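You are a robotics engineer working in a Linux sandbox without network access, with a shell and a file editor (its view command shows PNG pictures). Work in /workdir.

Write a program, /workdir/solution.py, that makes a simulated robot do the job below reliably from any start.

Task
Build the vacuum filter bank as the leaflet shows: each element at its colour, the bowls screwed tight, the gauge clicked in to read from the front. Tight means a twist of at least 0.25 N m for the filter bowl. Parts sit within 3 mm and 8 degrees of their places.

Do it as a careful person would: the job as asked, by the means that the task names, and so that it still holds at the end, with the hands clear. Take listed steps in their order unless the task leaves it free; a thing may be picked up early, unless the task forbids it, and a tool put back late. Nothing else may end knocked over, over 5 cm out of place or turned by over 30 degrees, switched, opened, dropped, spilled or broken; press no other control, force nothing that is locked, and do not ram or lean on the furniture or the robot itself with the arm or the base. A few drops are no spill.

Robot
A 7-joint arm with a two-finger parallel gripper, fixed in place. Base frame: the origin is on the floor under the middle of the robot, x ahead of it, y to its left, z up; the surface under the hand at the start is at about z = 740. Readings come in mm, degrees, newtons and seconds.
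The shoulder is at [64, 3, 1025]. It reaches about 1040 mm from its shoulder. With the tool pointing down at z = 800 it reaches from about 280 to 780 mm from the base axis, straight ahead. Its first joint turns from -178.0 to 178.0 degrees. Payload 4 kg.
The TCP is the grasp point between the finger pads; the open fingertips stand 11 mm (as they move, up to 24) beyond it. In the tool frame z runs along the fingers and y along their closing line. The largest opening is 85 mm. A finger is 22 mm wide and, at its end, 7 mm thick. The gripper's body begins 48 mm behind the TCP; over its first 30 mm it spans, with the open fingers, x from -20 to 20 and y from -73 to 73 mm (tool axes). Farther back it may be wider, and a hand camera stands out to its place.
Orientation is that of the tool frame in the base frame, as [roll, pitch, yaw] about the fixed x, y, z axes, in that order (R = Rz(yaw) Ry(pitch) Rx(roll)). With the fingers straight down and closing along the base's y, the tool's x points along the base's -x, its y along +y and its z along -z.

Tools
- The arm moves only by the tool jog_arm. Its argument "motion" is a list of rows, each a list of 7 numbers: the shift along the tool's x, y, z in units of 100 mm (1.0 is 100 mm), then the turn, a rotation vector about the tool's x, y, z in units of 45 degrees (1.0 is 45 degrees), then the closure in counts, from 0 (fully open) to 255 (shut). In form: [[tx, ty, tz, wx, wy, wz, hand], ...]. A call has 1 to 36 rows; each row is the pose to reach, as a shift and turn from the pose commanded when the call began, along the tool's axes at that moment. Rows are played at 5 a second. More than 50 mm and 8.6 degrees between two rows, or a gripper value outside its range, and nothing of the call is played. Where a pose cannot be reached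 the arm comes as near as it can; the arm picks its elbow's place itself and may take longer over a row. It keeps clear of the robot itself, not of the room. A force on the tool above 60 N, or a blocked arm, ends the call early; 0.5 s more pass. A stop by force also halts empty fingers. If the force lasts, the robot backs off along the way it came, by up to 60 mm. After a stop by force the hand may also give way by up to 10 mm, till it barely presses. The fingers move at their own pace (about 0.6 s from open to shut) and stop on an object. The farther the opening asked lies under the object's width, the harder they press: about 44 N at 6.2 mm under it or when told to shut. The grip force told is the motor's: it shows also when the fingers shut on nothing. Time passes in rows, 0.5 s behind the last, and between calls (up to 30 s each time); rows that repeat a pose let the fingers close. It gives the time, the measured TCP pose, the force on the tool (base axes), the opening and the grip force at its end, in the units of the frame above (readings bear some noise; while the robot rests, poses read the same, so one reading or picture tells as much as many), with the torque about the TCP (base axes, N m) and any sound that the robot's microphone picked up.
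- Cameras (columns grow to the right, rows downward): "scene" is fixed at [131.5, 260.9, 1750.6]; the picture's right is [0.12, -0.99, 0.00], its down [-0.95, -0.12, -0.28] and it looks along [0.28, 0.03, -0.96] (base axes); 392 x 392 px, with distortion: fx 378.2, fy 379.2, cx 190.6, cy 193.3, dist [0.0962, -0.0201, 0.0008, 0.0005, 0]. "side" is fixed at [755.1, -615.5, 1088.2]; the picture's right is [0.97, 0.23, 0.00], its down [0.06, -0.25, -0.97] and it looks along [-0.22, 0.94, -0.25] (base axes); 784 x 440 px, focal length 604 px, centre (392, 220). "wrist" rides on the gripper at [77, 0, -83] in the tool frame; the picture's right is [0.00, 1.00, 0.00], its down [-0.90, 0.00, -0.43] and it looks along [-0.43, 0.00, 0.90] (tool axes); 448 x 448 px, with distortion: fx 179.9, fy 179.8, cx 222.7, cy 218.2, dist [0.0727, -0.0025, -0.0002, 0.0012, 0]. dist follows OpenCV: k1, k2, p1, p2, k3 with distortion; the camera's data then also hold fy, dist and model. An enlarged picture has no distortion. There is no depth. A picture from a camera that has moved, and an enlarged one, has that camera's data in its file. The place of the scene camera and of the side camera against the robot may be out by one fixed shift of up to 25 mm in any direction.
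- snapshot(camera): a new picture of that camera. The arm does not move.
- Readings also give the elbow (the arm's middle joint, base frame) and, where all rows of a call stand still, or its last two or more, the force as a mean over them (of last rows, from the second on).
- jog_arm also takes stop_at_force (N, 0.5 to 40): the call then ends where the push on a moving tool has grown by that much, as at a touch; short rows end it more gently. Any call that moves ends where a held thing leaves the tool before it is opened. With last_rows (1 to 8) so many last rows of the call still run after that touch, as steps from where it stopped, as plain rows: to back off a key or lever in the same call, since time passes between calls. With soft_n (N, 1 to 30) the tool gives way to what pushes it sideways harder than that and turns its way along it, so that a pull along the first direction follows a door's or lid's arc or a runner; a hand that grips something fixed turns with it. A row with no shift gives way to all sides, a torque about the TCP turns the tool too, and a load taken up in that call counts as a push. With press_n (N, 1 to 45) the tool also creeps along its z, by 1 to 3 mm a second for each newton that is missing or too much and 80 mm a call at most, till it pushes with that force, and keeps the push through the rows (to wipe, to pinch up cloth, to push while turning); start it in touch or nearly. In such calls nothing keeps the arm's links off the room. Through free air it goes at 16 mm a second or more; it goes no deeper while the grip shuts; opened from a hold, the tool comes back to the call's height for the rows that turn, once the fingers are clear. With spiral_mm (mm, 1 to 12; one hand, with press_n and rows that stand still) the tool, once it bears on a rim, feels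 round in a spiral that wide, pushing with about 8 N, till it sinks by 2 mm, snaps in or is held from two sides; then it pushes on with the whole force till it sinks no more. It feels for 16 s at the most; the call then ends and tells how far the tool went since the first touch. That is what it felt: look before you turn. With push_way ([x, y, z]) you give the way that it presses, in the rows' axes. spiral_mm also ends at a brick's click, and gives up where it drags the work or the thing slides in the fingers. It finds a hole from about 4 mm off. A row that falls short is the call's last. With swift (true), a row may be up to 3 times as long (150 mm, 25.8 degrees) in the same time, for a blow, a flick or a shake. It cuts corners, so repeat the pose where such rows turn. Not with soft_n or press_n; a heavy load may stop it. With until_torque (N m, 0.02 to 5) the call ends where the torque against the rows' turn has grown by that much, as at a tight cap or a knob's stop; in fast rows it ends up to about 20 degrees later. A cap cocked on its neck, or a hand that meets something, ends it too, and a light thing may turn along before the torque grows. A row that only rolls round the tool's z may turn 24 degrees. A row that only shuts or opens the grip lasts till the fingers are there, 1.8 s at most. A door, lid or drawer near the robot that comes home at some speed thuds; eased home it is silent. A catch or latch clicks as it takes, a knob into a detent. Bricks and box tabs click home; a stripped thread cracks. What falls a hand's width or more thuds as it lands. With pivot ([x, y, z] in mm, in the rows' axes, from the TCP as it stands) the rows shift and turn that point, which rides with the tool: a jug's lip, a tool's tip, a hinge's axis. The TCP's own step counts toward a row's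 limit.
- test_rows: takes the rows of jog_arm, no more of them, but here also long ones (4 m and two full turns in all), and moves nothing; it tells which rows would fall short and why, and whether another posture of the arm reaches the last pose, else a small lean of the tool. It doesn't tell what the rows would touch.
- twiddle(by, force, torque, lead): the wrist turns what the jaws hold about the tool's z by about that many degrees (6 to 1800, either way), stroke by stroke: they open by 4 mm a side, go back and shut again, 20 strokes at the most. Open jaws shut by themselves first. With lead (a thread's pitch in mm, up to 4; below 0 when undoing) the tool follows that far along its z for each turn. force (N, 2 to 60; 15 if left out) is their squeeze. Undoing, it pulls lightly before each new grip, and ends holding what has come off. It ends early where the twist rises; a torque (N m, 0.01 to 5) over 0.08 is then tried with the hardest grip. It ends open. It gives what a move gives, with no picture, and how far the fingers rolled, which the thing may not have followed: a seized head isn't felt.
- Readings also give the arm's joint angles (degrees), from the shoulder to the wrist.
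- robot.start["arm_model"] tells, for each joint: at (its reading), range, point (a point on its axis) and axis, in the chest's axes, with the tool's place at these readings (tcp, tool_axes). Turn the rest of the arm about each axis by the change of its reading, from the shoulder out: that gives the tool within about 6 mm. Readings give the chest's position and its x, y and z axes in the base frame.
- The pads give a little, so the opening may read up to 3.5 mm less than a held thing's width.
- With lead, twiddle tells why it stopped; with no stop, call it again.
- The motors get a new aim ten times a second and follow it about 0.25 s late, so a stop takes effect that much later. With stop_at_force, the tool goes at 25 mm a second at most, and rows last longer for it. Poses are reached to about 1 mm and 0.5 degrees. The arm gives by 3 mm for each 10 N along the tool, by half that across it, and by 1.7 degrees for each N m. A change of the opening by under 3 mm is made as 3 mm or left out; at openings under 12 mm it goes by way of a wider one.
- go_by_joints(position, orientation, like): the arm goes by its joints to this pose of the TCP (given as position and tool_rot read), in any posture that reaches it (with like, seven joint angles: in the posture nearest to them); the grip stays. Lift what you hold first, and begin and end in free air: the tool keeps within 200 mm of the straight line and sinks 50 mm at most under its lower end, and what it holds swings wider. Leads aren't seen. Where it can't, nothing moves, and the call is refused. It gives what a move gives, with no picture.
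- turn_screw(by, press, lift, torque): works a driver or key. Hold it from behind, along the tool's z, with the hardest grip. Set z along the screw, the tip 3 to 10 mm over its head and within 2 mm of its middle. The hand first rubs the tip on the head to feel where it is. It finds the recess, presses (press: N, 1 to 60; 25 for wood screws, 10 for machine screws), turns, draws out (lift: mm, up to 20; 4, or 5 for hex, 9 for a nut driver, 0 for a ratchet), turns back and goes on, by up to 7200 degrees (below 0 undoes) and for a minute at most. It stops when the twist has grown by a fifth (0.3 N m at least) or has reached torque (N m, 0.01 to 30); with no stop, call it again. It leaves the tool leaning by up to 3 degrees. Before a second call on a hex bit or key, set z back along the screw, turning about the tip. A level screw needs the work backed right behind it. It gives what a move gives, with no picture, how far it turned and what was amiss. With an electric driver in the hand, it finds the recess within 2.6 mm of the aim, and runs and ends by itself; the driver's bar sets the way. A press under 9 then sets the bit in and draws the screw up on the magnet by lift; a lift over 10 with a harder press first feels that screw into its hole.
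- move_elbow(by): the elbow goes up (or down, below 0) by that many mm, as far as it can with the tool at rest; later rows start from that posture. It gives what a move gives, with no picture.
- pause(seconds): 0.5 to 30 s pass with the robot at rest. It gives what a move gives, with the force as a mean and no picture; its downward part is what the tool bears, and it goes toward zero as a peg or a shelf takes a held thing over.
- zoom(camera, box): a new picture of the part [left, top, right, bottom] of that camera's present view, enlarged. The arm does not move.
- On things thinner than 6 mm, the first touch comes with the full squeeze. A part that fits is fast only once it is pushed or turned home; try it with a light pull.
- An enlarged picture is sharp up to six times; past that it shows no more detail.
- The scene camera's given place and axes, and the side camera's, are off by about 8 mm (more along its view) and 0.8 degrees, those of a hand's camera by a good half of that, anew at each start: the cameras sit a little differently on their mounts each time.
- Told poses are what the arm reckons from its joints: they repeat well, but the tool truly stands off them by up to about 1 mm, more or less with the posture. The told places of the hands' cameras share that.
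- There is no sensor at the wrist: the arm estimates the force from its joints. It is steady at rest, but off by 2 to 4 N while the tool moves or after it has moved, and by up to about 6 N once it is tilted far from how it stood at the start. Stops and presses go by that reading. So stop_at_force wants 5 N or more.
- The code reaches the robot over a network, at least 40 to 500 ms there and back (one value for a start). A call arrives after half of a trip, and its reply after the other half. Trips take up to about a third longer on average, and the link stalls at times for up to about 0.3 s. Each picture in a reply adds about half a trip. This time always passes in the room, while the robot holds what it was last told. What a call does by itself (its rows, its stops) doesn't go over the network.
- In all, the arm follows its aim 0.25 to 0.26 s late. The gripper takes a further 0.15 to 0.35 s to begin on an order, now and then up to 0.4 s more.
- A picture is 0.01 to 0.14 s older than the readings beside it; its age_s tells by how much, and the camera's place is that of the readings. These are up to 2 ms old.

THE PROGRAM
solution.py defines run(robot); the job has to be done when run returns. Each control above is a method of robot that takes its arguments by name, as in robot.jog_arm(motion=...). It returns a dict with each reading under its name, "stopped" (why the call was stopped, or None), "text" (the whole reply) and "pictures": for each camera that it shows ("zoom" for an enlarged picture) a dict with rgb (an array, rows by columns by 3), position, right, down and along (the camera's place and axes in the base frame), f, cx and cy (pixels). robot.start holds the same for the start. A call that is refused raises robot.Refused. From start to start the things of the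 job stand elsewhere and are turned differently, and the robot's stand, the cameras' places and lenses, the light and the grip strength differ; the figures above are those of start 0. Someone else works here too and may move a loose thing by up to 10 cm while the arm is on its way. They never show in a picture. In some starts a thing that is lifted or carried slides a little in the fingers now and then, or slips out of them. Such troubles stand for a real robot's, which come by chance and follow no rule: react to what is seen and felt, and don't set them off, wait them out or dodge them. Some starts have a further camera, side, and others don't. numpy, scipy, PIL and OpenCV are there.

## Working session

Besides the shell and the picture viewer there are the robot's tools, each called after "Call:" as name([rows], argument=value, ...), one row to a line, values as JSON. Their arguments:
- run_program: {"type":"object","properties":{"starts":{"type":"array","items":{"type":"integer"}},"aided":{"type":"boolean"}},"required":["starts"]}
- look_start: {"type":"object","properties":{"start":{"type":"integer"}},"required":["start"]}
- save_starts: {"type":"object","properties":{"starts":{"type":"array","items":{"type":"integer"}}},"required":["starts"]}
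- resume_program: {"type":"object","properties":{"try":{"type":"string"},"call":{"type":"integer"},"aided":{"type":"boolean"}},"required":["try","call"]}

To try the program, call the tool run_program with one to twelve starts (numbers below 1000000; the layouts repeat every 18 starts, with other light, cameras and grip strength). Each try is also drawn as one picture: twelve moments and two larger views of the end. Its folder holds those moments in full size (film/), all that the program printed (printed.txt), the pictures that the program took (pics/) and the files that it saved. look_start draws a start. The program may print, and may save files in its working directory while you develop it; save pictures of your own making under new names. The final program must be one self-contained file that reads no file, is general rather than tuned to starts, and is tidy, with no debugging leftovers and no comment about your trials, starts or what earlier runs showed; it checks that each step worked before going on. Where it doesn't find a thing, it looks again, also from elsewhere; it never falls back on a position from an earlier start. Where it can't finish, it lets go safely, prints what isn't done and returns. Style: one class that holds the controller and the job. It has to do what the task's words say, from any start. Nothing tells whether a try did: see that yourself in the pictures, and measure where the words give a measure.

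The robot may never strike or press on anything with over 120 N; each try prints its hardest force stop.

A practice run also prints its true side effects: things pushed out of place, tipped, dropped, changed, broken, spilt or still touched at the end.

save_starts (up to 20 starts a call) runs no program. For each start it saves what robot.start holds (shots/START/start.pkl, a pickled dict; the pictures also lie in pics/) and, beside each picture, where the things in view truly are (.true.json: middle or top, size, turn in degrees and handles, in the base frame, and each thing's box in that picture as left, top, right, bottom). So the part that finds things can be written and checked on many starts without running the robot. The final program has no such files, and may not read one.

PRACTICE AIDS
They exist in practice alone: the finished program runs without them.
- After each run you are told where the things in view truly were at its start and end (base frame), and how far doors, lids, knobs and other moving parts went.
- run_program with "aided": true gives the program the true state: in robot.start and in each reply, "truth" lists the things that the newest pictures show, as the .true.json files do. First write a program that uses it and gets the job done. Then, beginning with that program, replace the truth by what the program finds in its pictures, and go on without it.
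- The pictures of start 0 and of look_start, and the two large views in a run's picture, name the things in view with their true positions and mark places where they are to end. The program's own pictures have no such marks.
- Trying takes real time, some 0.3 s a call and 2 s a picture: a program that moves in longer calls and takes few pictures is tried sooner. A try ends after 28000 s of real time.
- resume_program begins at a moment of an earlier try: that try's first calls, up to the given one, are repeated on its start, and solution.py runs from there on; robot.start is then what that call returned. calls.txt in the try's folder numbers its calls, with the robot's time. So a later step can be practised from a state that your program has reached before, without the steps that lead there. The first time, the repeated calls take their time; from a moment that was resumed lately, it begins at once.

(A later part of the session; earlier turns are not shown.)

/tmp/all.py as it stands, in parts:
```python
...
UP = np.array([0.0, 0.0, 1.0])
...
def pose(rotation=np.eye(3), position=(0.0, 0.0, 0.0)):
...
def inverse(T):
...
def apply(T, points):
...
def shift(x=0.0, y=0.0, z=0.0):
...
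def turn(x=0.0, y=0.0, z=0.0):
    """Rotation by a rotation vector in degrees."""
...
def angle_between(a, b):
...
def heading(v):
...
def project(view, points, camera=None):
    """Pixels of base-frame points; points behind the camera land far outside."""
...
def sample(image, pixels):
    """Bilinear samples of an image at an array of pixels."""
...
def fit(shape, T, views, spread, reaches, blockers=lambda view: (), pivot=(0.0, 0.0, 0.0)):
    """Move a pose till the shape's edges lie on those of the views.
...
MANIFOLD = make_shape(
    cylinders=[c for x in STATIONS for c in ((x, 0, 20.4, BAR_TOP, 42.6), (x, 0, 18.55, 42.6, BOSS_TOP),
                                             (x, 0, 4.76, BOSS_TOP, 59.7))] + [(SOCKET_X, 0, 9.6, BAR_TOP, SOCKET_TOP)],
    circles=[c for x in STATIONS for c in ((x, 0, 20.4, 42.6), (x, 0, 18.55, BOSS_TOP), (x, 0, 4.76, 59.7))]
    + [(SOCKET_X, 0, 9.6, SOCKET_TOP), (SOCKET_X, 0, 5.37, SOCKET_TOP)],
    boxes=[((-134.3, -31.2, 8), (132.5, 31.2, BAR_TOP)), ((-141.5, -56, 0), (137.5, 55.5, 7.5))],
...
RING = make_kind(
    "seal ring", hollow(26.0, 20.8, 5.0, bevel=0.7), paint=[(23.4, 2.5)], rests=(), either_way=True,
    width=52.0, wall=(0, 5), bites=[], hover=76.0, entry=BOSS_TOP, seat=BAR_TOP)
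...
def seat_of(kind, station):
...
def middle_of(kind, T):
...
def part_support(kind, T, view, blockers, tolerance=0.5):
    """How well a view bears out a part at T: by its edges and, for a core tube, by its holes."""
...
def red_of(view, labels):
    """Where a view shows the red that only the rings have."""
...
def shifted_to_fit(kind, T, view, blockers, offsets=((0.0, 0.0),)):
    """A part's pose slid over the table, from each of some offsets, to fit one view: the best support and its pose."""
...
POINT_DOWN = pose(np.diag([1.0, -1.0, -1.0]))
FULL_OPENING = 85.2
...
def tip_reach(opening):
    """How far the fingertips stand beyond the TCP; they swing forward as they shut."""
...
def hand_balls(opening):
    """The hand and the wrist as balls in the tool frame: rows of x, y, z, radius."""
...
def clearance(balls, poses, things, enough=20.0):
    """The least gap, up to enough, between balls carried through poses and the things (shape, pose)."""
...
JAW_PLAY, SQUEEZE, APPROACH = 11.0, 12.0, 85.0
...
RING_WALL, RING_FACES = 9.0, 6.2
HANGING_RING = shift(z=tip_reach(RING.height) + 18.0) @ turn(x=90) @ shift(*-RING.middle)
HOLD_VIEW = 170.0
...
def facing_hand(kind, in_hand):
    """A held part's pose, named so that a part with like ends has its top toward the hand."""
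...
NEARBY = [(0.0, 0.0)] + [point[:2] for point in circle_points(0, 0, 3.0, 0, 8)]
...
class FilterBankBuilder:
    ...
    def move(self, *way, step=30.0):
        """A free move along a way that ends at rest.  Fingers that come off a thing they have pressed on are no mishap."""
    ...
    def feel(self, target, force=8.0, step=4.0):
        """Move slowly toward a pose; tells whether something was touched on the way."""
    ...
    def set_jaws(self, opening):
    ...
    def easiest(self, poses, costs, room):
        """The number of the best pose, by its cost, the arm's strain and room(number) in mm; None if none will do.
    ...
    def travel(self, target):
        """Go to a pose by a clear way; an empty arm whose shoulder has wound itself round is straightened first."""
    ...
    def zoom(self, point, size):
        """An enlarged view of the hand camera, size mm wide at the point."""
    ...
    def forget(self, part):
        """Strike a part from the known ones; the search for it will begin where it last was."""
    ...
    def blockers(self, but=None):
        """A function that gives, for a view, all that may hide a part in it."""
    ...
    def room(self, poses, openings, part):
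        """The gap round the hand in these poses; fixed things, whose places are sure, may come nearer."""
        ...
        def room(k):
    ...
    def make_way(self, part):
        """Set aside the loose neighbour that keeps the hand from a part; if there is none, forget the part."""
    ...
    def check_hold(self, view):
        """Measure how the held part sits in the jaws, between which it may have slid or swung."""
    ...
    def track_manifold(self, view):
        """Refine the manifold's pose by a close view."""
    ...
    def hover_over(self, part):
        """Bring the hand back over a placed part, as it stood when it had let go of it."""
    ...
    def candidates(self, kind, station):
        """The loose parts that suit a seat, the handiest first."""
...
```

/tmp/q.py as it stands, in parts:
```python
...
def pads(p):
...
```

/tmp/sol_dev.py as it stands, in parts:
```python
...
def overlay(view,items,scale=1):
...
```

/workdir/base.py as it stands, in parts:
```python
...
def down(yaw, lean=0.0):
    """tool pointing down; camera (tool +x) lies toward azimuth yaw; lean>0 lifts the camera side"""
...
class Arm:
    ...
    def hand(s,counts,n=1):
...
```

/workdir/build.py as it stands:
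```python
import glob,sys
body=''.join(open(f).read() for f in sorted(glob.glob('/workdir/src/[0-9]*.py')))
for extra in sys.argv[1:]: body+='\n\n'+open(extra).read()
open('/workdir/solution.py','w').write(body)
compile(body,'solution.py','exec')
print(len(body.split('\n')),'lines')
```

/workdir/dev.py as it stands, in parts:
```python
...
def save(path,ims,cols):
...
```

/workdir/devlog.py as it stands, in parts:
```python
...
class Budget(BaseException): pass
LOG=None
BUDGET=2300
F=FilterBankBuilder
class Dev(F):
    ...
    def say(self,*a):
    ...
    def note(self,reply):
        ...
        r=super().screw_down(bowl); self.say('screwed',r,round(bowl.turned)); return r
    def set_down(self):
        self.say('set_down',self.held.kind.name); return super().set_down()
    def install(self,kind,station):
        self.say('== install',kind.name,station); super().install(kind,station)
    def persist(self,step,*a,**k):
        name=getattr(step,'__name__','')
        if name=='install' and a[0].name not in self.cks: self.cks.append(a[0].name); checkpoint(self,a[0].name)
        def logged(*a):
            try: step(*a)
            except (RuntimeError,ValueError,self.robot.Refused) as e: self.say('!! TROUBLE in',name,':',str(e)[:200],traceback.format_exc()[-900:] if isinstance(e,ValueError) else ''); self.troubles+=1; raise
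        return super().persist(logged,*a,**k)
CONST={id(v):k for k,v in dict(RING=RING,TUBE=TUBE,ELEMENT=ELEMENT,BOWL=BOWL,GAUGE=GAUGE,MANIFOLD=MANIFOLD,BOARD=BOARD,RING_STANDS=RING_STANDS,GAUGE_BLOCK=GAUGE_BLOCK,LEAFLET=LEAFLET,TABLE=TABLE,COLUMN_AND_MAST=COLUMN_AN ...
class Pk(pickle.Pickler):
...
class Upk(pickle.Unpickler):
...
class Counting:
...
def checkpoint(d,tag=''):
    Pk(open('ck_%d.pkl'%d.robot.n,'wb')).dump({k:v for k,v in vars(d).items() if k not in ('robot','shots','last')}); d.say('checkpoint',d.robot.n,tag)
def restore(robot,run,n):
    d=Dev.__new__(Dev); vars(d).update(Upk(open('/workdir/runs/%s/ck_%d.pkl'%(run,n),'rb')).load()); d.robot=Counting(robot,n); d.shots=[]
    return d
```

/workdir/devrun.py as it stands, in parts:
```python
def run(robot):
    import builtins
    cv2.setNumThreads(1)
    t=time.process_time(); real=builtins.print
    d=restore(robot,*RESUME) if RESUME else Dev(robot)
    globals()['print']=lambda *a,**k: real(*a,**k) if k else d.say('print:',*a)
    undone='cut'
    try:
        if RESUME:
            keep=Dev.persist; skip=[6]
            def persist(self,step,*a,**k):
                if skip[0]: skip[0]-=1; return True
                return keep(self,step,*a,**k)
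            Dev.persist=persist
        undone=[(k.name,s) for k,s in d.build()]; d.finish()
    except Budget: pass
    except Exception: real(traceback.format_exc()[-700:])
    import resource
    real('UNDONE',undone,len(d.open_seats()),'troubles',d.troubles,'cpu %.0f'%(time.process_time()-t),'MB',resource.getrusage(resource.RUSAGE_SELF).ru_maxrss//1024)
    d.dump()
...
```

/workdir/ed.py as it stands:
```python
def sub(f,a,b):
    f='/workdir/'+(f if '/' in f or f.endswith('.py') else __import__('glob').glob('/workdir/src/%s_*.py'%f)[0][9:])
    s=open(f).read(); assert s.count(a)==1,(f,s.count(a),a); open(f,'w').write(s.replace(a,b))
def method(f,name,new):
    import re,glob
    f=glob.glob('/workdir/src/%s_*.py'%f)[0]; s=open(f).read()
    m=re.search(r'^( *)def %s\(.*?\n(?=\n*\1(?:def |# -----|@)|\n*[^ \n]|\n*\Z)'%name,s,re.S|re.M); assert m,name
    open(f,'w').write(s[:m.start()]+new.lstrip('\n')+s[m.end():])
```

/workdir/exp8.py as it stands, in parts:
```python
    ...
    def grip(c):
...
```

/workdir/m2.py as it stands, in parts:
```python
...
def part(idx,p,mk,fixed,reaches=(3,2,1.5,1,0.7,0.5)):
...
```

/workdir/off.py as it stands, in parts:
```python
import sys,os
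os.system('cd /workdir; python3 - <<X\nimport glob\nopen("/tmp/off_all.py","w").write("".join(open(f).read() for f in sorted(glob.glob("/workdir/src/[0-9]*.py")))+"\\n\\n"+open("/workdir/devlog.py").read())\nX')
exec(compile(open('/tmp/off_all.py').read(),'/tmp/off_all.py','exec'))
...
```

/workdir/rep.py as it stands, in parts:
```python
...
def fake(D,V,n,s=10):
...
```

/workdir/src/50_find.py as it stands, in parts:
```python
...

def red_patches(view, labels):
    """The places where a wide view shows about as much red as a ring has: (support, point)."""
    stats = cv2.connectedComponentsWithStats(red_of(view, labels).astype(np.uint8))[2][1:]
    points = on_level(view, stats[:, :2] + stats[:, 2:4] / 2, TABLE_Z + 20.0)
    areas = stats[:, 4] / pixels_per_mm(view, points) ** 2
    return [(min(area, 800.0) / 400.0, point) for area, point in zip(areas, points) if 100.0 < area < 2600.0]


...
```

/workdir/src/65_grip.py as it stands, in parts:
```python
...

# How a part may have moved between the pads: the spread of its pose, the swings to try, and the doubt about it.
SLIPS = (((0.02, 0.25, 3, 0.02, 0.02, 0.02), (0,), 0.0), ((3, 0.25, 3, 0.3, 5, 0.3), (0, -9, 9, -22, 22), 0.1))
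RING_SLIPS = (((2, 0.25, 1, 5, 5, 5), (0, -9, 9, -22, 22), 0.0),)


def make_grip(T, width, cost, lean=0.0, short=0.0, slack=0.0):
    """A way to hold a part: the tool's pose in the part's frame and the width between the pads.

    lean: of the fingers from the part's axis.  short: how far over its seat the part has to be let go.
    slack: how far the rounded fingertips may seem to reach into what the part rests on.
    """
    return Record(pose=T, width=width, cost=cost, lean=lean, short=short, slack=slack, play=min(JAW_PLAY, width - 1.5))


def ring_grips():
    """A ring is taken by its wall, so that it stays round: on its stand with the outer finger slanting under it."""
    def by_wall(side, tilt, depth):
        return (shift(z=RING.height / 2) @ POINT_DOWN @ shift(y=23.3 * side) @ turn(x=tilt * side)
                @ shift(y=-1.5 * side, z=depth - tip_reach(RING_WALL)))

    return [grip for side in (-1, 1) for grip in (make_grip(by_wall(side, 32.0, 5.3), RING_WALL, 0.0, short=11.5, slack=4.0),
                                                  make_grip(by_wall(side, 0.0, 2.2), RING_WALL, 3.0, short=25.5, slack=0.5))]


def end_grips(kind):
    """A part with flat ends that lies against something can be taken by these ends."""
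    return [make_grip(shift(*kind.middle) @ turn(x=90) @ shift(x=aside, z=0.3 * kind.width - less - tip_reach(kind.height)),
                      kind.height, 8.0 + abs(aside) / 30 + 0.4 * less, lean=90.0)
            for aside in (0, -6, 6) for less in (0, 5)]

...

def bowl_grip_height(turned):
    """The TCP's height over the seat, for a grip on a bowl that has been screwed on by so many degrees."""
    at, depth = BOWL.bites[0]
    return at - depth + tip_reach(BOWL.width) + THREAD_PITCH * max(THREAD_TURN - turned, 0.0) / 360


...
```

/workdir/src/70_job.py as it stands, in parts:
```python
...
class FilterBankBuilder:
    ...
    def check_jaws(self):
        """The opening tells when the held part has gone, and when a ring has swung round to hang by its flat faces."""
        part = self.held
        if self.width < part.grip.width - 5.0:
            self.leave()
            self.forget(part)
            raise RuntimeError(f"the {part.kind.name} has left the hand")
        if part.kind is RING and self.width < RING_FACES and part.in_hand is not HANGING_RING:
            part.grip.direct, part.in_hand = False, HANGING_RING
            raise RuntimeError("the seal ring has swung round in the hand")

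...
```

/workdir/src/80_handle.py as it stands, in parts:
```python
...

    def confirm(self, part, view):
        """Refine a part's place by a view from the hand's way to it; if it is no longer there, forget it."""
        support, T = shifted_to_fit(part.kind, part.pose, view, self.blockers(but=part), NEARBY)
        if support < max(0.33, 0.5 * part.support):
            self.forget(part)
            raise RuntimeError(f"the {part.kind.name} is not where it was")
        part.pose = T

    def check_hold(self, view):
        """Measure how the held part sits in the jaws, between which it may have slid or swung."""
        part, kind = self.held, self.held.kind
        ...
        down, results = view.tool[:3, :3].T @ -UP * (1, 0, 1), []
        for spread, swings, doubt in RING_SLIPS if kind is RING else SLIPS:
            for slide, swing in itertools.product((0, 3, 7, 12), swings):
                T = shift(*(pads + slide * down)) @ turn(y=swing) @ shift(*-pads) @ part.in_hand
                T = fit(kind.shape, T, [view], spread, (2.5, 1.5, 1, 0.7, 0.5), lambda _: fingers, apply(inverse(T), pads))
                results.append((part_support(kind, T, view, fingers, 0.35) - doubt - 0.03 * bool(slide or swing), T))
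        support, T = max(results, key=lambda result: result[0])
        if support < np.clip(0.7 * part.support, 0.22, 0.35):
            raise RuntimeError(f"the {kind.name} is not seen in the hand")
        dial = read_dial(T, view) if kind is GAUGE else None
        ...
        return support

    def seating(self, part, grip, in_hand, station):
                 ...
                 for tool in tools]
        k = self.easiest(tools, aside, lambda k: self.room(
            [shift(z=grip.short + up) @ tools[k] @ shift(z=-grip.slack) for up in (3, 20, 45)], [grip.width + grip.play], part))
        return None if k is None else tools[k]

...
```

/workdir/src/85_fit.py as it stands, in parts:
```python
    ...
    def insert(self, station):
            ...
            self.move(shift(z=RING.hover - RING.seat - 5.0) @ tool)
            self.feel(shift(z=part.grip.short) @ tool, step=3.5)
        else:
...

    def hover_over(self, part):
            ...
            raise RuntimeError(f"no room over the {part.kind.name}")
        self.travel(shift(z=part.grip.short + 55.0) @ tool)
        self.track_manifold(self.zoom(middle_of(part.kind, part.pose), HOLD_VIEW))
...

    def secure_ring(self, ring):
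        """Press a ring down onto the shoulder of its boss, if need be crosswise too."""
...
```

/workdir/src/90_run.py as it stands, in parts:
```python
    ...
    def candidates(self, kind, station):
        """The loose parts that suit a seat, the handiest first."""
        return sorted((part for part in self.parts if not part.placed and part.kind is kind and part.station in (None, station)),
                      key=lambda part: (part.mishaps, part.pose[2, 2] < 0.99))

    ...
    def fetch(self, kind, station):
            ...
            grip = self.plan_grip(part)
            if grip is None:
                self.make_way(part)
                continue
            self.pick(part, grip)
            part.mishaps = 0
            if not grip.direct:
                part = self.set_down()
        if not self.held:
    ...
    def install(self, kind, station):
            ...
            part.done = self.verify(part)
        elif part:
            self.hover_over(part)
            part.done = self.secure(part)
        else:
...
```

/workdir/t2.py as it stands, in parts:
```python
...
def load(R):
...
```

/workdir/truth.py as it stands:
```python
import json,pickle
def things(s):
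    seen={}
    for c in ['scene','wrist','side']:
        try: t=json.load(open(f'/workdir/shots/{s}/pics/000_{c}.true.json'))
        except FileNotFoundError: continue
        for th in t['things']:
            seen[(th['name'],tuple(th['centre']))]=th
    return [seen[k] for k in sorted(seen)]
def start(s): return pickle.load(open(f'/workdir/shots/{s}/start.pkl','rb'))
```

```bash
cd /workdir && cat > /tmp/e2.py <<'EOF'
exec(open('/workdir/ed.py').read())
sub('65','''# How a part may have moved between the pads: the spread of its pose, the swings to try, and the doubt about it.
SLIPS = (((0.02, 0.25, 3, 0.02, 0.02, 0.02), (0,), 0.0), ((3, 0.25, 3, 0.3, 5, 0.3), (0, -9, 9, -22, 22), 0.1))
RING_SLIPS = (((2, 0.25, 1, 5, 5, 5), (0, -9, 9, -22, 22), 0.0),)
''','''# How a part may have moved between the pads: the spread of its pose, the slides, swings and tilts to try, and the doubt.
SLIDES, SWINGS = (0, 3, 7, 12), (0, -9, 9, -22, 22)
SLIPS = (((0.02, 0.25, 3, 0.02, 0.02, 0.02), SLIDES, (0,), (0,), 0.0), ((3, 0.25, 3, 0.3, 5, 0.3), SLIDES, SWINGS, (0,), 0.1))
RING_SLIPS = (((2, 0.25, 1, 5, 5, 5), SLIDES[:2], SWINGS, (0,), 0.0), ((2, 1, 2, 8, 8, 5), (0,), SWINGS, (-32, -16, 16, 32), 0.1))
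''')
sub('80','''        for spread, swings, doubt in RING_SLIPS if kind is RING else SLIPS:
            for slide, swing in itertools.product((0, 3, 7, 12), swings):
                T = shift(*(pads + slide * down)) @ turn(y=swing) @ shift(*-pads) @ part.in_hand
''','''        for spread, *trials, doubt in RING_SLIPS if kind is RING else SLIPS:
            for slide, swing, tilt in itertools.product(*trials):
                T = shift(*(pads + slide * down)) @ turn(y=swing) @ turn(x=tilt) @ shift(*-pads) @ part.in_hand
''')
sub('80','''        if support < np.clip(0.7 * part.support, 0.22, 0.35):''','''        if support < (0.42 if kind is RING else np.clip(0.7 * part.support, 0.22, 0.35)):''')
EOF
python3 /tmp/e2.py; cat > evh.py <<'EOF'
# replay ring hold views: from the pose noted at the grip
exec(open('/workdir/rep.py').read())
cv2.setNumThreads(1)
ims=[]
for R in sys.argv[1:]:
    D,V=load(R); ref=None
    for n,x in enumerate(D['shots']):
        if x['tag']=='ref': ref=x['hold']; first=True
        if x['tag']=='hold' and ref[0]=='seal ring' and first:
            first=False
            b=fake(D,V,n); b.held=Record(kind=RING,in_hand=ref[1],grip=Record(width=9.0),support=.7); t=time.process_time()
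            try: s=b.check_hold(V[n])
            except RuntimeError as e: s=-1
            N=b.held.in_hand
            print(R,n,'w',x['width'],'s %.2f'%s,'tilt',round(angle_between(N[:3,2],-UP),1),'mid',middle_of(RING,N).round(1),'was',middle_of(RING,ref[1]).round(1),'%.1fs'%(time.process_time()-t),flush=True)
            if s<0.68 or x['width']<8.2: ims.append(overlay(V[n],[(RING.shape,V[n].tool@N)],1))
if ims: save('/workdir/v/a.png',ims,3)
EOF
python3 evh.py 045_start49 044_start49 044_start52 045_start52 045_start65 045_start66 045_start67 045_start68
```

```text
045_start49 52 w 8.7 s 0.58 tilt 28.2 mid [ 0.4 19.3 31.2] was [ 0.1 18.4 32.1] 0.5s
045_start49 58 w 9.3 s 0.77 tilt 29.7 mid [ 0.2 19.2 31.6] was [-0.  18.6 32. ] 0.5s
045_start49 68 w 7.5 s 0.63 tilt 9.0 mid [  0.  -21.4  26.7] was [ -0.6 -18.1  32.8] 0.5s
044_start49 52 w 9.3 s 0.81 tilt 29.2 mid [ 0.1 19.3 32. ] was [-0.1 18.7 32.5] 0.5s
044_start49 58 w 5.1 s -1.00 tilt 32.0 mid [-0.2 18.4 33.8] was [-0.2 18.4 33.8] 0.4s
044_start52 45 w 9.2 s 0.80 tilt 32.3 mid [ -0.4 -18.6  32. ] was [ -0.6 -18.6  32.6] 0.5s
044_start52 50 w 8.8 s 0.80 tilt 32.2 mid [ -0.4 -18.7  32.1] was [ -0.4 -18.7  32.6] 0.5s
044_start52 59 w 5.2 s -1.00 tilt 32.4 mid [ 0.5 18.5 32.1] was [ 0.5 18.5 32.1] 0.4s
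045_start52 44 w 8.8 s 0.75 tilt 29.7 mid [ -0.8 -19.4  32. ] was [ -0.9 -18.9  33.2] 0.4s
045_start52 49 w 8.8 s 0.81 tilt 32.7 mid [ -0.2 -18.5  32.2] was [ -0.3 -18.5  32.7] 0.3s
045_start52 54 w 9.2 s 0.77 tilt 31.8 mid [  0.4 -18.7  31.8] was [  0.4 -18.7  32.1] 0.4s
045_start65 49 w 9.1 s 0.82 tilt 32.1 mid [-0.  18.6 32.4] was [ 0.1 18.6 32.1] 0.4s
045_start65 55 w 8.8 s 0.82 tilt 32.8 mid [  0.  -18.2  32.6] was [ -0.  -18.2  32.3] 0.4s
045_start66 53 w 9.2 s 0.86 tilt 31.8 mid [-0.4 18.7 32.2] was [-0.2 18.6 32.1] 0.4s
045_start66 59 w 8.8 s 0.78 tilt 32.9 mid [ -0.1 -18.2  32.9] was [ -0.1 -18.2  32.8] 0.4s
045_start66 64 w 8.8 s 0.78 tilt 33.8 mid [  0.3 -18.3  32.6] was [ -0.4 -18.6  32.6] 0.4s
045_start67 52 w 9.2 s 0.83 tilt 32.3 mid [-0.5 18.6 32.8] was [-0.5 18.6 32.9] 0.4s
045_start67 58 w 8.8 s 0.77 tilt 29.5 mid [-0.1 19.2 31.6] was [-0.4 18.6 32.3] 0.4s
045_start67 63 w 8.8 s 0.76 tilt 31.8 mid [-0.5 18.7 32.3] was [-0.5 18.7 32.5] 0.4s
045_start68 58 w 9.2 s 0.76 tilt 29.2 mid [-0.4 19.2 32.9] was [ 0.7 18.2 31.8] 0.4s
045_start68 63 w 9.2 s 0.76 tilt 31.2 mid [ -0.1 -18.8  32.7] was [  0.1 -18.6  32.7] 0.4s
045_start68 68 w 8.8 s 0.69 tilt 31.2 mid [ -0.5 -18.5  34. ] was [  0.3 -18.2  32.1] 0.4s
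```

View /workdir/v/a.png

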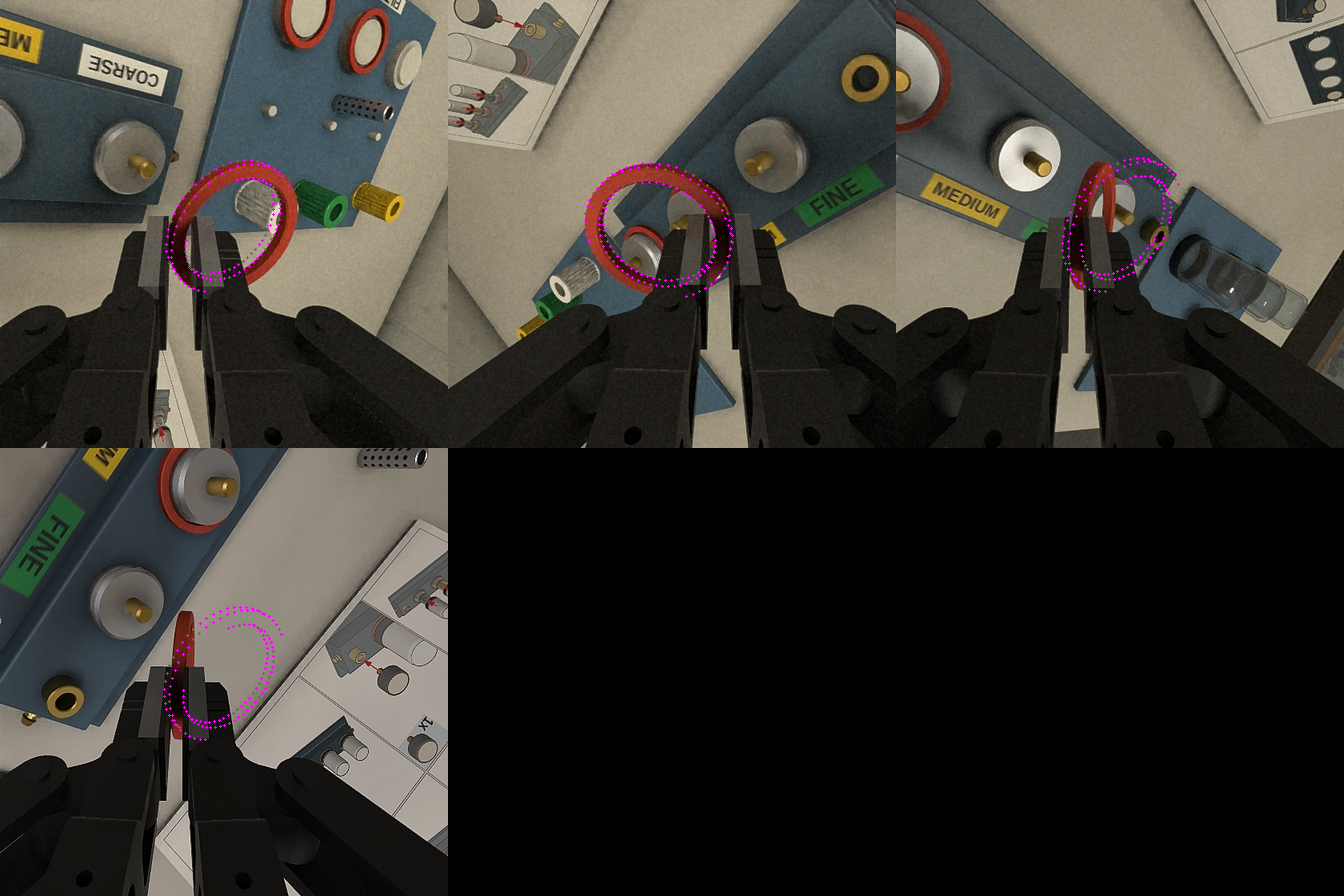

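```bash
cd /workdir && cat > /tmp/t4.py <<'EOF'
exec(open('/workdir/rep.py').read())
cv2.setNumThreads(1)
ims=[]
for R,ns in (('045_start49',(52,53,58,68,69,72,73)),('045_start68',(68,)),('045_start52',(44,))):
    D,V=load(R)
    for n in ns:
        ref=[x['hold'] for x in D['shots'][:n] if x['tag']=='ref'][-1]
        b=fake(D,V,n); b.held=Record(kind=RING,in_hand=ref[1],grip=Record(width=9.0),support=.7)
        s=b.check_hold(V[n]); N=b.held.in_hand; view=V[n]
        view = Record(**{**vars(view), "camera": b.mount, "hand": (view.hand[0], np.eye(4))}); pads=np.array([0,0,tip_reach(9.)-6])
        out=[(round(s,2),round(angle_between(N[:3,2],-UP),1),middle_of(RING,N).round(1).tolist())]
        for k in range(2):
            N=fit(RING.shape,N,[view],(2,1,2,8,8,5),(2.5,1.5,1,.7,.5),lambda _:[view.hand],apply(inverse(N),pads))
            out.append((round(part_support(RING,N,view,[view.hand],.35),2),round(angle_between(N[:3,2],-UP),1),middle_of(RING,N).round(1).tolist()))
        print(R,n,out)
        ims.append(overlay(view,[(RING.shape,N)],2)[250:650,230:690])
save('/workdir/v/a.png',ims,3)
EOF
python3 /tmp/t4.py
```

```text
045_start49 52 [(0.58, 28.2, [0.4, 19.3, 31.2]), (0.62, 27.2, [-0.0, 19.4, 32.0]), (0.62, 27.0, [-0.2, 19.4, 32.3])]
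045_start49 53 [(0.58, 28.0, [0.4, 19.3, 31.2]), (0.61, 27.2, [0.0, 19.4, 31.8]), (0.61, 26.9, [-0.1, 19.4, 32.1])]
045_start49 58 [(0.77, 29.7, [0.2, 19.2, 31.6]), (0.79, 29.2, [-0.1, 19.3, 32.2]), (0.79, 29.1, [-0.1, 19.3, 32.4])]
045_start49 68 [(0.63, 9.0, [0.0, -21.4, 26.7]), (0.78, 8.2, [-0.2, -21.4, 27.1]), (0.78, 8.0, [-0.3, -21.5, 27.3])]
045_start49 69 [(0.71, 9.0, [0.1, -21.4, 26.6]), (0.83, 8.3, [-0.1, -21.4, 27.0]), (0.82, 8.2, [-0.2, -21.5, 27.2])]
045_start49 72 [(0.63, 8.5, [0.1, -21.4, 26.4]), (0.73, 7.8, [-0.1, -21.4, 26.8]), (0.74, 7.7, [-0.1, -21.4, 27.0])]
045_start49 73 [(0.55, 8.6, [0.1, -21.5, 26.5]), (0.69, 7.7, [-0.1, -21.5, 26.9]), (0.68, 7.6, [-0.2, -21.5, 27.0])]
045_start68 68 [(0.69, 31.2, [-0.5, -18.5, 34.0]), (0.71, 31.9, [-0.3, -18.6, 33.8]), (0.71, 32.0, [-0.3, -18.6, 33.7])]
045_start52 44 [(0.75, 29.7, [-0.8, -19.4, 32.0]), (0.81, 30.0, [-0.3, -19.1, 30.8]), (0.81, 30.2, [-0.2, -19.0, 30.6])]
```

```bash
cd /workdir && sed -n 1,200p src/60_arm.py
```

```text
# ---------------------------------------------------------------- the hand and the arm

POINT_DOWN = pose(np.diag([1.0, -1.0, -1.0]))
FULL_OPENING = 85.2


def counts_for(opening):
    return float(np.clip((FULL_OPENING - opening) / 0.3335, 0, 255))


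def tip_reach(opening):
    """How far the fingertips stand beyond the TCP; they swing forward as they shut."""
    return 11.0 + math.sqrt(57.5 ** 2 - (37.0 - (85.4 - opening) / 2) ** 2) - 44.0


def hand_boxes(opening):
    """The hand in the tool frame: (low corner, high corner, margin wanted round it)."""
    h, tip = opening / 2, tip_reach(opening)
    finger = [(11, h, h + 7, tip - 38, tip, 0.0), (8, h + 7, h + 13.5, tip - 38, tip - 5, 0.5),
              (14, h - 1, h + 31, tip - 58, tip - 38, 1.5), (19.5, max(h - 16, 0), max(h + 30, 52), -72, tip - 54, 3.0)]
    boxes = [((-x, min(s * y0, s * y1), z0), (x, max(s * y0, s * y1), z1), margin)
             for x, y0, y1, z0, z1, margin in finger for s in (-1, 1)]
    return boxes + [((-20, -70, -108), (20, 70, -62), 4.0), ((-54, -38, -140), (38, 38, -92), 5.0),
                    ((64, -15, -114), (100, 15, -80), 6.0), ((38, -49, -172), (78, 49, -138), 6.0)]


def hand_shape(opening):
    """What of the hand can stand in the hand camera's way."""
    return make_shape(boxes=[box[:2] for box in hand_boxes(opening)[:-3]])


def finger_sides(opening):
    """The long edges of the fingertips' pale sides, which face the hand camera."""
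    h, tip = opening / 2, tip_reach(opening)
    return make_shape(boxes=[((0, 0, -200), (1, 1, -199))],
                      lines=[((11, s * (h + y), tip - 34), (11, s * (h + y), tip - 1)) for s in (-1, 1) for y in (1.5, 6.8)])


@functools.lru_cache(maxsize=None)
def hand_balls(opening):
    """The hand and the wrist as balls in the tool frame: rows of x, y, z, radius."""
    balls = [(0, 0, z, 52.0) for z in range(-170, -331, -40)]
    for low, high, margin in hand_boxes(opening):
        balls += [(*point, margin) for point in box_points(low, high, 4.5 + 3.0 * margin)]
    return np.array(balls, float)


def lowest_point(balls, T):
    return (apply(T, balls[:, :3])[:, 2] - balls[:, 3]).min()


def shape_distance(shape, points):
    """Distance of points (in the shape's frame) from the shape; below nil inside it."""
    distance = np.full(len(points), np.inf)
    for x, y, r, bottom, top in np.concatenate([shape.cylinders, shape.glass]):
        out = np.hypot(points[:, 0] - x, points[:, 1] - y) - r
        over = np.abs(points[:, 2] - (bottom + top) / 2) - (top - bottom) / 2
        distance = np.minimum(distance, np.hypot(np.maximum(out, 0), np.maximum(over, 0))
                              + np.minimum(np.maximum(out, over), 0))
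    for low, high in shape.boxes:
        out = np.abs(points - (low + high) / 2) - (high - low) / 2
        distance = np.minimum(distance, np.linalg.norm(np.maximum(out, 0), axis=1) + np.minimum(out.max(1), 0))
    return distance


def clearance(balls, poses, things, enough=20.0):
    """The least gap, up to enough, between balls carried through poses and the things (shape, pose)."""
    points = np.concatenate([apply(T, balls[:, :3]) for T in poses])
    radii = np.tile(balls[:, 3], len(poses))
    least = enough
    for shape, T in things:
        local = apply(inverse(T), points)
        near = np.all(np.abs(local - shape.bounds.mean(0)) - radii[:, None] < np.ptp(shape.bounds, axis=0) / 2 + least, 1)
        if near.any():
            least = min(least, float((shape_distance(shape, local[near]) - radii[near]).min()))
    return least


def arm_measures(start):
    """Shoulder place, link lengths and joint ranges from the robot's own arm model."""
    model, chest = start["arm_model"], np.array(start["chest position"], float)
    points = np.array(model["point"] + [model["tcp"]], float)
    upper, fore, hand = (np.linalg.norm(points[b] - points[a]) for a, b in ((1, 3), (3, 5), (5, 7)))
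    return Record(shoulder=chest + (*points[0, :2], points[1, 2]), upper=upper, fore=fore, hand=hand,
                  ranges=np.array(model["range"], float))


def postures(arm, tools):
    """For tool poses: the easiest elbow-up joint angles, and their strain (infinite where out of reach)."""
    tools = np.asarray(tools).reshape(-1, 4, 4)
    wrist = tools[:, :3, 3] - arm.hand * tools[:, :3, 2] - arm.shoulder
    span = np.linalg.norm(wrist, axis=1)
    bend = np.arccos(np.clip((span ** 2 - arm.upper ** 2 - arm.fore ** 2) / (2 * arm.upper * arm.fore), -1, 1))
    lift = np.arccos(wrist[:, 2] / span) - np.arctan2(arm.fore * np.sin(bend), arm.upper + arm.fore * np.cos(bend))
    swing = np.arctan2(wrist[:, 1], wrist[:, 0])
    upright = Rotation.from_euler("ZY", np.stack([swing, lift], 1))
    elbow = Rotation.from_rotvec(bend[:, None] * (0, 1, 0))
    best, least = np.zeros((len(tools), 7)), np.full(len(tools), np.inf)
    for swivel in (0, -15, 15, -30, 30):
        upper = Rotation.from_rotvec(unit(wrist) * math.radians(swivel)) * upright
        u = upper.as_matrix()
        w = (upper * elbow).inv().as_matrix() @ tools[:, :3, :3] * (-1, -1, 1)
        back = np.where(u[:, 0, 2] * np.cos(swing) + u[:, 1, 2] * np.sin(swing) < 0, -1.0, 1.0)
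        q = np.degrees(np.stack([
            np.arctan2(back * u[:, 1, 2], back * u[:, 0, 2]), back * np.arccos(np.clip(u[:, 2, 2], -1, 1)),
            -np.arctan2(back * u[:, 2, 1], -back * u[:, 2, 0]), bend, -np.arctan2(w[:, 1, 2], w[:, 0, 2]),
            np.arccos(np.clip(w[:, 2, 2], -1, 1)), -np.arctan2(w[:, 2, 1], -w[:, 2, 0])], 1))
        room = np.minimum(q - arm.ranges[:, 0], arm.ranges[:, 1] - q) - (20, 10, 20, 6, 40, 6, 20)
        room = np.column_stack([room, q[:, 5] - 12, q[:, 3] - 17])
        strain = ((np.maximum(1 - room / 25, 0) ** 2).sum(1) * 1.5 + (q[:, 6] / 130) ** 2 + (q[:, 4] / 120) ** 2
                  + (swivel / 25) ** 2)
        strain = np.where(room.min(1) < 0, np.inf, strain)
        better = strain < least
        best[better], least[better] = q[better], strain[better]
    return best, least


def stance(arm, T):
    """A tool pose as bearing and distance from the shoulder, height, lean (two angles) and spin."""
    offset = T[:3, 3] - arm.shoulder
    local = turn(z=-heading(offset)) @ pose(T[:3, :3]) @ POINT_DOWN
    lean = unit(np.cross(UP, local[:3, 2])) * angle_between(UP, local[:3, 2])
    spin = heading((turn(*-lean) @ local)[:3, 0])
    return np.array([heading(offset), np.hypot(*offset[:2]), T[2, 3], lean[0], lean[1], spin])


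def stance_pose(arm, bearing, distance, height, lean_x=0.0, lean_y=0.0, spin=0.0):
    return (shift(*arm.shoulder[:2]) @ turn(z=bearing) @ shift(distance, 0, height)
            @ turn(lean_x, lean_y) @ turn(z=spin) @ POINT_DOWN)


def within_reach(arm, T):
    """The pose drawn in toward the robot as far as the arm's length demands."""
    wrist = T[:3, 3] - arm.hand * T[:3, 2] - arm.shoulder
    allowed = math.sqrt(max((arm.upper + arm.fore - 6.0) ** 2 - wrist[2] ** 2, 0.0))
    return shift(*-unit(wrist[:2]) * max(np.hypot(*wrist[:2]) - allowed, 0.0)) @ T


def between(A, B, f):
    """The pose a fraction f of the way from A to B."""
    move, rotation = twist_of(inverse(A) @ B)
    return A @ shift(*(f * move)) @ turn(*(f * rotation))


def pace(way, step):
    """Poses along a way, one for each row, at most step mm apart, starting and ending gently."""
    legs = [twist_of(inverse(A) @ B) for A, B in zip(way, way[1:])]
    marks = np.cumsum([0.0] + [max(np.linalg.norm(move) / step, np.linalg.norm(rotation) / 7.5, 1e-6)
                               for move, rotation in legs])
    speeds = np.ones(max(1, math.ceil(marks[-1])))
    if marks[-1] > 2:
        speeds = np.concatenate([[0.35, 0.7], speeds[2:], [0.7, 0.35]])
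    rows = np.interp(np.cumsum(speeds) / speeds.sum() * marks[-1], marks, np.arange(len(way)))
    return [between(way[k], way[k + 1], at - k) for at in rows for k in [min(int(at), len(way) - 2)]]
```

```bash
cd /workdir && cat > /tmp/t5.py <<'EOF'
exec(open('/workdir/dev.py').read())
def by_wall(side, tilt, depth):
    return (shift(z=RING.height / 2) @ POINT_DOWN @ shift(y=23.3 * side) @ turn(x=tilt * side)
            @ shift(y=-1.5 * side, z=depth - tip_reach(RING_WALL)))
home=seat_of(RING,1)
for tilt,depth in ((32,5.3),(27,5.3),(20,5.3),(8,5.3),(0,5.3),(0,2.2)):
    row=[]
    for spin in (0,90):
      for w in ([9],[9,16.5],[9,13]):
        balls=np.concatenate([hand_balls(round(o)) for o in w])
        tool=home@turn(z=spin)@by_wall(1,tilt,depth)
        row.append(next(u for u in np.arange(0,45,.5) if clearance(balls,[shift(z=u)@tool],[(MANIFOLD,np.eye(4))],4.)>-0.5))
    print(tilt,depth,row)
EOF
python3 /tmp/t5.py
```

```text
32 5.3 [np.float64(11.0), np.float64(14.5), np.float64(13.0), np.float64(13.0), np.float64(20.0), np.float64(13.5)]
27 5.3 [np.float64(13.5), np.float64(16.5), np.float64(13.5), np.float64(13.5), np.float64(16.5), np.float64(13.5)]
20 5.3 [np.float64(14.5), np.float64(19.0), np.float64(19.5), np.float64(14.5), np.float64(19.0), np.float64(19.5)]
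8 5.3 [np.float64(16.0), np.float64(24.0), np.float64(24.0), np.float64(16.0), np.float64(24.0), np.float64(24.0)]
0 5.3 [np.float64(27.0), np.float64(27.0), np.float64(27.0), np.float64(27.0), np.float64(27.0), np.float64(27.0)]
0 2.2 [np.float64(24.0), np.float64(24.0), np.float64(24.0), np.float64(24.0), np.float64(24.0), np.float64(24.0)]
```

```bash
cd /workdir && cat > /tmp/e3.py <<'EOF'
exec(open('/workdir/ed.py').read())
method('65','make_grip','''
def make_grip(T, width, cost, lean=0.0, slack=0.0):
    """A way to hold a part: the tool's pose in the part's frame and the width between the pads.

    lean: of the fingers from the part's axis.  slack: how far their rounded tips may seem to reach into what it rests on.
    """
    return Record(pose=T, width=width, cost=cost, lean=lean, slack=slack, play=min(JAW_PLAY, width - 1.5))
''')
method('65','ring_grips','''
def ring_grips():
    """A ring is taken by its wall, so that it stays round: on its stand with the outer finger slanting under it.

    One that stands on edge is taken by its flat faces, to be laid down.
    """
    def by_wall(side, tilt, depth):
        return (shift(z=RING.height / 2) @ POINT_DOWN @ shift(y=23.3 * side) @ turn(x=tilt * side)
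                @ shift(y=-1.5 * side * tilt / 32.0, z=depth - tip_reach(RING_WALL)))

    styles = ((0.0, 5.3, 0.0, 0.5), (32.0, 5.3, 1.0, 4.0), (0.0, 2.2, 4.0, 0.5))
    return ([make_grip(by_wall(side, tilt, depth), RING_WALL, cost, slack=slack)
             for side in (-1, 1) for tilt, depth, cost, slack in styles]
            + [make_grip(inverse(HANGING_RING), RING_WALL, 0.0, lean=90.0)])
''')
sub('65','''def bowl_grip_height(turned):''','''def let_go_height(kind, in_hand):
    """How far over its seat a held part has to be let go: the finger inside a ring is to stay off boss and spigot."""
    return np.interp(angle_between(in_hand[:3, 2], -UP), (5.0, 30.0), (28.0, 11.5)) if kind is RING else 0.0


def bowl_grip_height(turned):''')
sub('80','''        k = self.easiest(tools, aside, lambda k: self.room(
            [shift(z=grip.short + up) @ tools[k] @ shift(z=-grip.slack) for up in (3, 20, 45)], [grip.width + grip.play], part))
''','''        heights = let_go_height(part.kind, in_hand) + np.array([3, 20, 45])
        k = self.easiest(tools, aside, lambda k: self.room(
            [shift(z=up) @ tools[k] @ shift(z=-grip.slack) for up in heights], [grip.width + grip.play], part))
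''')
sub('85','self.feel(shift(z=part.grip.short) @ tool, step=3.5)','self.feel(shift(z=let_go_height(kind, part.in_hand)) @ tool, step=3.5)')
sub('85','self.travel(shift(z=part.grip.short + 55.0) @ tool)','self.travel(shift(z=55.0) @ tool)')
sub('70','if part.kind is RING and self.width < RING_FACES and part.in_hand is not HANGING_RING:','if part.kind is RING and self.width < RING_FACES and part.grip.direct:')
method('80','confirm','''
    def confirm(self, part, view):
        """Refine a part's place by a view from the hand's way to it; if it is no longer there, forget it."""
        support, T = shifted_to_fit(part.kind, part.pose, view, self.blockers(but=part), NEARBY)
        if support >= max(0.33, 0.5 * part.support):
            part.pose = T
        elif part.kind is not RING or red_share(part.pose, view, self.labels) < 0.7:
            self.forget(part)
            raise RuntimeError(f"the {part.kind.name} is not where it was")
''')
sub('50','''def red_patches(view, labels):''','''def red_share(T, view, labels):
    """How much of the wall of a ring at T is red in a view; this holds up where it is seen edge on."""
    return float(sample(red_of(view, labels), project(view, apply(T, RING.paint))).mean())


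def red_patches(view, labels):''')
sub('85','''    def secure_ring(self, ring):''','''    def centre_ring(self, ring):
        """Draw a ring that lies askew on its boss to the middle, by shutting the jaws round it from its low side."""
        home = self.manifold @ seat_of(RING, ring.station)
        low_side = heading(middle_of(RING, ring.pose) - home[:3, 3] + 20.0 * ring.pose[:3, 2])
        tools = [shift(*home[:3, 3] + 20.0 * UP) @ turn(z=low_side + spin) @ POINT_DOWN for spin in (-90, 90, -70, 70, -110, 110)]
        k = self.easiest(tools, [0, 0, 3, 3, 3, 3], lambda k: 10.0)
        if k is None:
            raise RuntimeError("no room over the seal ring")
        ring.pose, self.opening = home, FULL_OPENING
        self.travel(shift(z=55.0) @ tools[k])
        self.track_manifold(self.zoom(home[:3, 3], HOLD_VIEW))
        for self.opening in np.linspace(FULL_OPENING, RING.width, 6):
            self.feel(shift(*ring.pose[:3, 3] + (tip_reach(self.opening) + 1.5) * UP) @ pose(tools[k][:3, :3]))
        self.set_jaws(RING.width + 6.0)
        self.move(shift(z=45.0) @ self.tool, step=12.0)

    def secure_ring(self, ring):''')
sub('90','''        elif part:
            self.hover_over(part)
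''','''        elif part:
            (self.centre_ring if kind is RING else self.hover_over)(part)
''')
sub('90','''        """The loose parts that suit a seat, the handiest first."""''','''        """The loose parts that suit a seat, the handiest first; of rings, one that leans and could be upset."""''')
sub('90','key=lambda part: (part.mishaps, part.pose[2, 2] < 0.99))','key=lambda part: (part.mishaps, (part.pose[2, 2] < 0.99) != (kind is RING)))')
sub('90','''            if grip is None:
                self.make_way(part)
                continue
''','''            if grip is None:
                if part is self.candidates(kind, station)[0]:
                    self.make_way(part)
                else:
                    part = None
                continue
''')
EOF
python3 /tmp/e3.py; grep -n "short" src/*.py | grep -v "stopped short"; cat plan.py | head -30
```

```text
# plan every part of every layout from the truth (boards guessed from the ring row / bowls)
exec(open('/workdir/rep.py').read())
def truth_builder(s):
    b=FilterBankBuilder(Record(start=start(s),Refused=Exception)); th=things(s)
    m=next(t for t in th if 'manifold' in t['name']); b.manifold=shift(*m['centre'][:2],740)@turn(z=m['yaw'])
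    yaw=-45 if m['centre'][1]>150 else -90
    rings=np.array([t['centre'] for t in th if 'ring' in t['name']]); A=shift(*rings.mean(0)[:2],740)@turn(z=yaw)@shift(y=66)
    B=A@shift(x=600 if yaw==-45 else 620)
    bs=[t for t in th if 'board' in t['name'] and np.linalg.norm(np.array(t['centre'][:2])-A[:2,3])>200]
    if bs: B=shift(*bs[0]['centre'][:2],740)@turn(z=yaw)
    b.boards=[(BOARD,A),(BOARD,B)]; b.fittings=[(RING_STANDS,A),(GAUGE_BLOCK,B)]
    b.leaflet=[(LEAFLET,shift(*m['centre'][:2],740)@turn(z=yaw)@shift(y=225)@LEAFLET_LEAN)]
    KT={'seal ring':RING,'core tube':TUBE,'filter bowl':BOWL,'vacuum gauge':GAUGE}
    for t in th:
        k=KT.get(t['name'],ELEMENT if 'element' in t['name'] else None)
        if k: b.parts.append(Record(kind=k,pose=shift(*t['centre'])@turn(z=t['yaw'])@turn(y=t['tilt'])@shift(*-k.middle),placed=False,done=False,station=None,support=.7,dial_read=t['tilt']<30,mishaps=0))
    return b
if __name__=='__main__':
  for s in map(int,sys.argv[1:]):
    b=truth_builder(s)
    for kind in KINDS:
        for i,p in enumerate(sorted([p for p in b.parts if p.kind is kind],key=lambda p:p.pose[2,2]<.99)):
            st=3 if kind is GAUGE else i; t=time.time()
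            try:
                g=b.plan_grip(p)
                for _ in range(3):
                    if g.direct: break
                    ih=facing_hand(kind,inverse(g.pose)); tool=b.staging(p,g,ih); was=stance(b.arm,p.pose@g.pose).round()
                    p.pose=tool@ih; p.dial_read=True; g2=b.plan_grip(p)
                    print(s,kind.name,'from',was,'lean',g.lean,'to site',apply(inverse(b.site()),p.pose[:3,3]).round(),stance(b.arm,tool).round(),'then',g2.direct,'%.1fs'%(time.time()-t),flush=True); g=g2
```

```bash
cd /workdir && python3 - <<'EOF'
exec(open('/workdir/ed.py').read())
sub('65','shift(y=-1.5 * side * tilt / 32.0, z=','shift(y=-1.5 * side, z=')
sub('devlog.py','''    d=Dev.__new__(Dev); vars(d).update(Upk(open('/workdir/runs/%s/ck_%d.pkl'%(run,n),'rb')).load()); d.robot=Counting(robot,n); d.shots=[]
    return d''','''    d=Dev.__new__(Dev); vars(d).update(Upk(open('/workdir/runs/%s/ck_%d.pkl'%(run,n),'rb')).load()); d.robot=Counting(robot,at or n); d.shots=[]
    vars(d).setdefault('vain_searches',0)
    if at: d.note(robot.start); d.opening=d.width
    if patch: patch(d)
    return d''')
sub('devlog.py','def restore(robot,run,n):','def restore(robot,run,n,at=None,patch=None):')
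sub('devlog.py','''    def set_down(self):''','''    def centre_ring(self,ring):
        self.say('centre_ring',(inverse(self.manifold@seat_of(RING,ring.station))@ring.pose)[:3,2:].round(2).T.tolist()); super().centre_ring(ring)
    def set_down(self):''')
EOF
ls runs/045_start49/ck* runs/045_start65/ck* runs/044_start49/ck* runs/044_start52/ck*; ./lg 044_start49 380 440 200;  sed -n 140,150p runs/044_start49/calls.txt | cut -c1-200
```

```text
runs/044_start49/ck_102.pkl
runs/044_start52/ck_90.pkl
runs/045_start49/ck_102.pkl
runs/045_start65/ck_90.pkl
[ 382 c135 #57] ref moved 0.6 [1.03, 1.09, 0.03] w 9.3 27.7
[ 389 c138 #58] !! TROUBLE in install : the seal ring is not seen in the hand 
[ 391 c139 #58] == install seal ring 1
[ 392 c141 #59] !! TROUBLE in install : the seal ring is not seen in the hand 
[ 394 c142 #59] == install seal ring 1
[ 394 c142 #59] set_down seal ring
[ 394 c142 #59] !! TROUBLE in install : no place to set the seal ring down 
[ 394 c142 #59] == install seal ring 2
[ 394 c142 #59] set_down seal ring
[ 394 c142 #59] !! TROUBLE in install : no place to set the seal ring down 
[ 394 c142 #59] == install seal ring 2
[ 394 c142 #59] set_down seal ring
[ 394 c142 #59] !! TROUBLE in install : no place to set the seal ring down 
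[ 394 c142 #59] == install seal ring 2
[ 394 c142 #59] set_down seal ring
[ 394 c142 #59] !! TROUBLE in install : no place to set the seal ring down 
[ 394 c142 #59] == install seal ring 1
[ 394 c142 #59] set_down seal ring
[ 394 c142 #59] !! TROUBLE in install : no place to set the seal ring down 
[ 394 c142 #59] == install seal ring 1
[ 394 c142 #59] set_down seal ring
[ 394 c142 #59] !! TROUBLE in install : no place to set the seal ring down 
[ 394 c142 #59] == install seal ring 1
[ 394 c142 #59] set_down seal ring
[ 394 c142 #59] !! TROUBLE in install : no place to set the seal ring down 
[ 394 c142 #59] == install seal ring 2
[ 394 c142 #59] set_down seal ring
[ 394 c142 #59] !! TROUBLE in install : no place to set the seal ring down 
[ 394 c142 #59] == install seal ring 2
[ 394 c142 #59] set_down seal ring
[ 394 c142 #59] !! TROUBLE in install : no place to set the seal ring down 
[ 394 c142 #59] == install seal ring 2
[ 394 c142 #59] set_down seal ring
[ 394 c142 #59] !! TROUBLE in install : no place to set the seal ring down 
[ 394 c142 #59] == install seal ring 1
[ 394 c142 #59] set_down seal ring
[ 394 c142 #59] !! TROUBLE in install : no place to set the seal ring down 
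[ 394 c142 #59] == install seal ring 1
[ 394 c142 #59] set_down seal ring
[ 394 c142 #59] !! TROUBLE in install : no place to set the seal ring down 
[ 394 c142 #59] set_down seal ring
[ 394 c142 #59] !! TROUBLE in set_down : no place to set the seal ring down 
[ 410 c143 #59]    ! [435.7, 450.8, 835.8] F [-1.7, -0.4, 0.2] w 5.1 stopped in row 22: TOUCH
140 392.2 s jog_arm
141 392.4 s zoom
142 393.8 s jog_arm
143 410.1 s jog_arm
144 411.6 s jog_arm
145 414.2 s jog_arm
146 416.8 s jog_arm
```

```bash
cd /workdir && python3 - <<'EOF'
exec(open('/workdir/ed.py').read())
sub('devlog.py',"d=restore(robot,*RESUME) if RESUME else Dev(robot)","d=restore(robot,*RESUME(robot)) if RESUME else Dev(robot)")
sub('devlog.py',"        self.say('== install',kind.name,station); super().install(kind,station)","""        if kind.name==UNTIL: raise Budget()
        self.say('== install',kind.name,station); super().install(kind,station)""")
sub('devlog.py',"        if name=='install' and a[0].name not in self.cks: self.cks.append(a[0].name); checkpoint(self,a[0].name)","        if name=='install': checkpoint(self,a[0].name)")
sub('devlog.py',"; d.say('checkpoint',d.robot.n,tag)","")
sub('devlog.py',"BUDGET=2300","BUDGET=2300\nUNTIL=None")
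sub('devlog.py',"CONST={id(v):k for k,v in dict(","CONST={id(v):k for k,v in dict(HANGING_RING=HANGING_RING,")
EOF
cat > devres.py <<'EOF'
UNTIL='core tube'
def rings_done(d,n):
    rings=[p for p in d.parts if p.kind is RING]
    for k,p in enumerate(rings[:n]): p.pose,p.placed,p.done,p.station=d.manifold@seat_of(RING,k),True,True,k
    return rings[n:]
def RESUME(robot):
    t=robot.start['time']
    def A(d): d.forget(rings_done(d,2)[0]); d.astray=np.array([521.,388.,740.])
    def B(d): d.forget(rings_done(d,2)[0]); d.astray=np.array([401.,278.,740.])
    def C(d):
        p=rings_done(d,1)[0]; g=ring_grips()[4]; g.direct=True; p.grip=g; p.in_hand=facing_hand(RING,inverse(g.pose)); d.held=p; d.opening=0.
    if abs(t-518)<2: return '045_start49',102,206,A
    if abs(t-435)<2: return '045_start65',90,154,B
    if abs(t-391)<2: return '044_start49',102,139,C
EOF
grep -n "grip seal" runs/044_start49/log.txt | cut -c1-120; sed -n '139p' runs/044_start49/calls.txt;  sed -n '206p' runs/045_start49/calls.txt; sed -n '154p' runs/045_start65/calls.txt; python3 build.py devlog.py devres.py; python3 -c "import solution"
```

```text
24:[ 302 c102 #49] grip seal ring at [125. 628. 758.] stance [87, 614, 778, -27, -16, 31] lean 0.0 w 9.0 True 0.1s
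36:[ 367 c129 #55] grip seal ring at [185. 567. 758.] stance [81, 587, 778, -31, 7, -12] lean 0.0 w 9.0 True 0.1s
139 390.8 s jog_arm
206 518.0 s jog_arm
154 434.9 s jog_arm
2207 linesTraceback (most recent call last):
  File "<stdin>", line 2, in <module>
  File "<string>", line 3, in sub
AssertionError: ('/workdir/devlog.py', 0, 'd=restore(robot,*RESUME) if RESUME else Dev(robot)')
```

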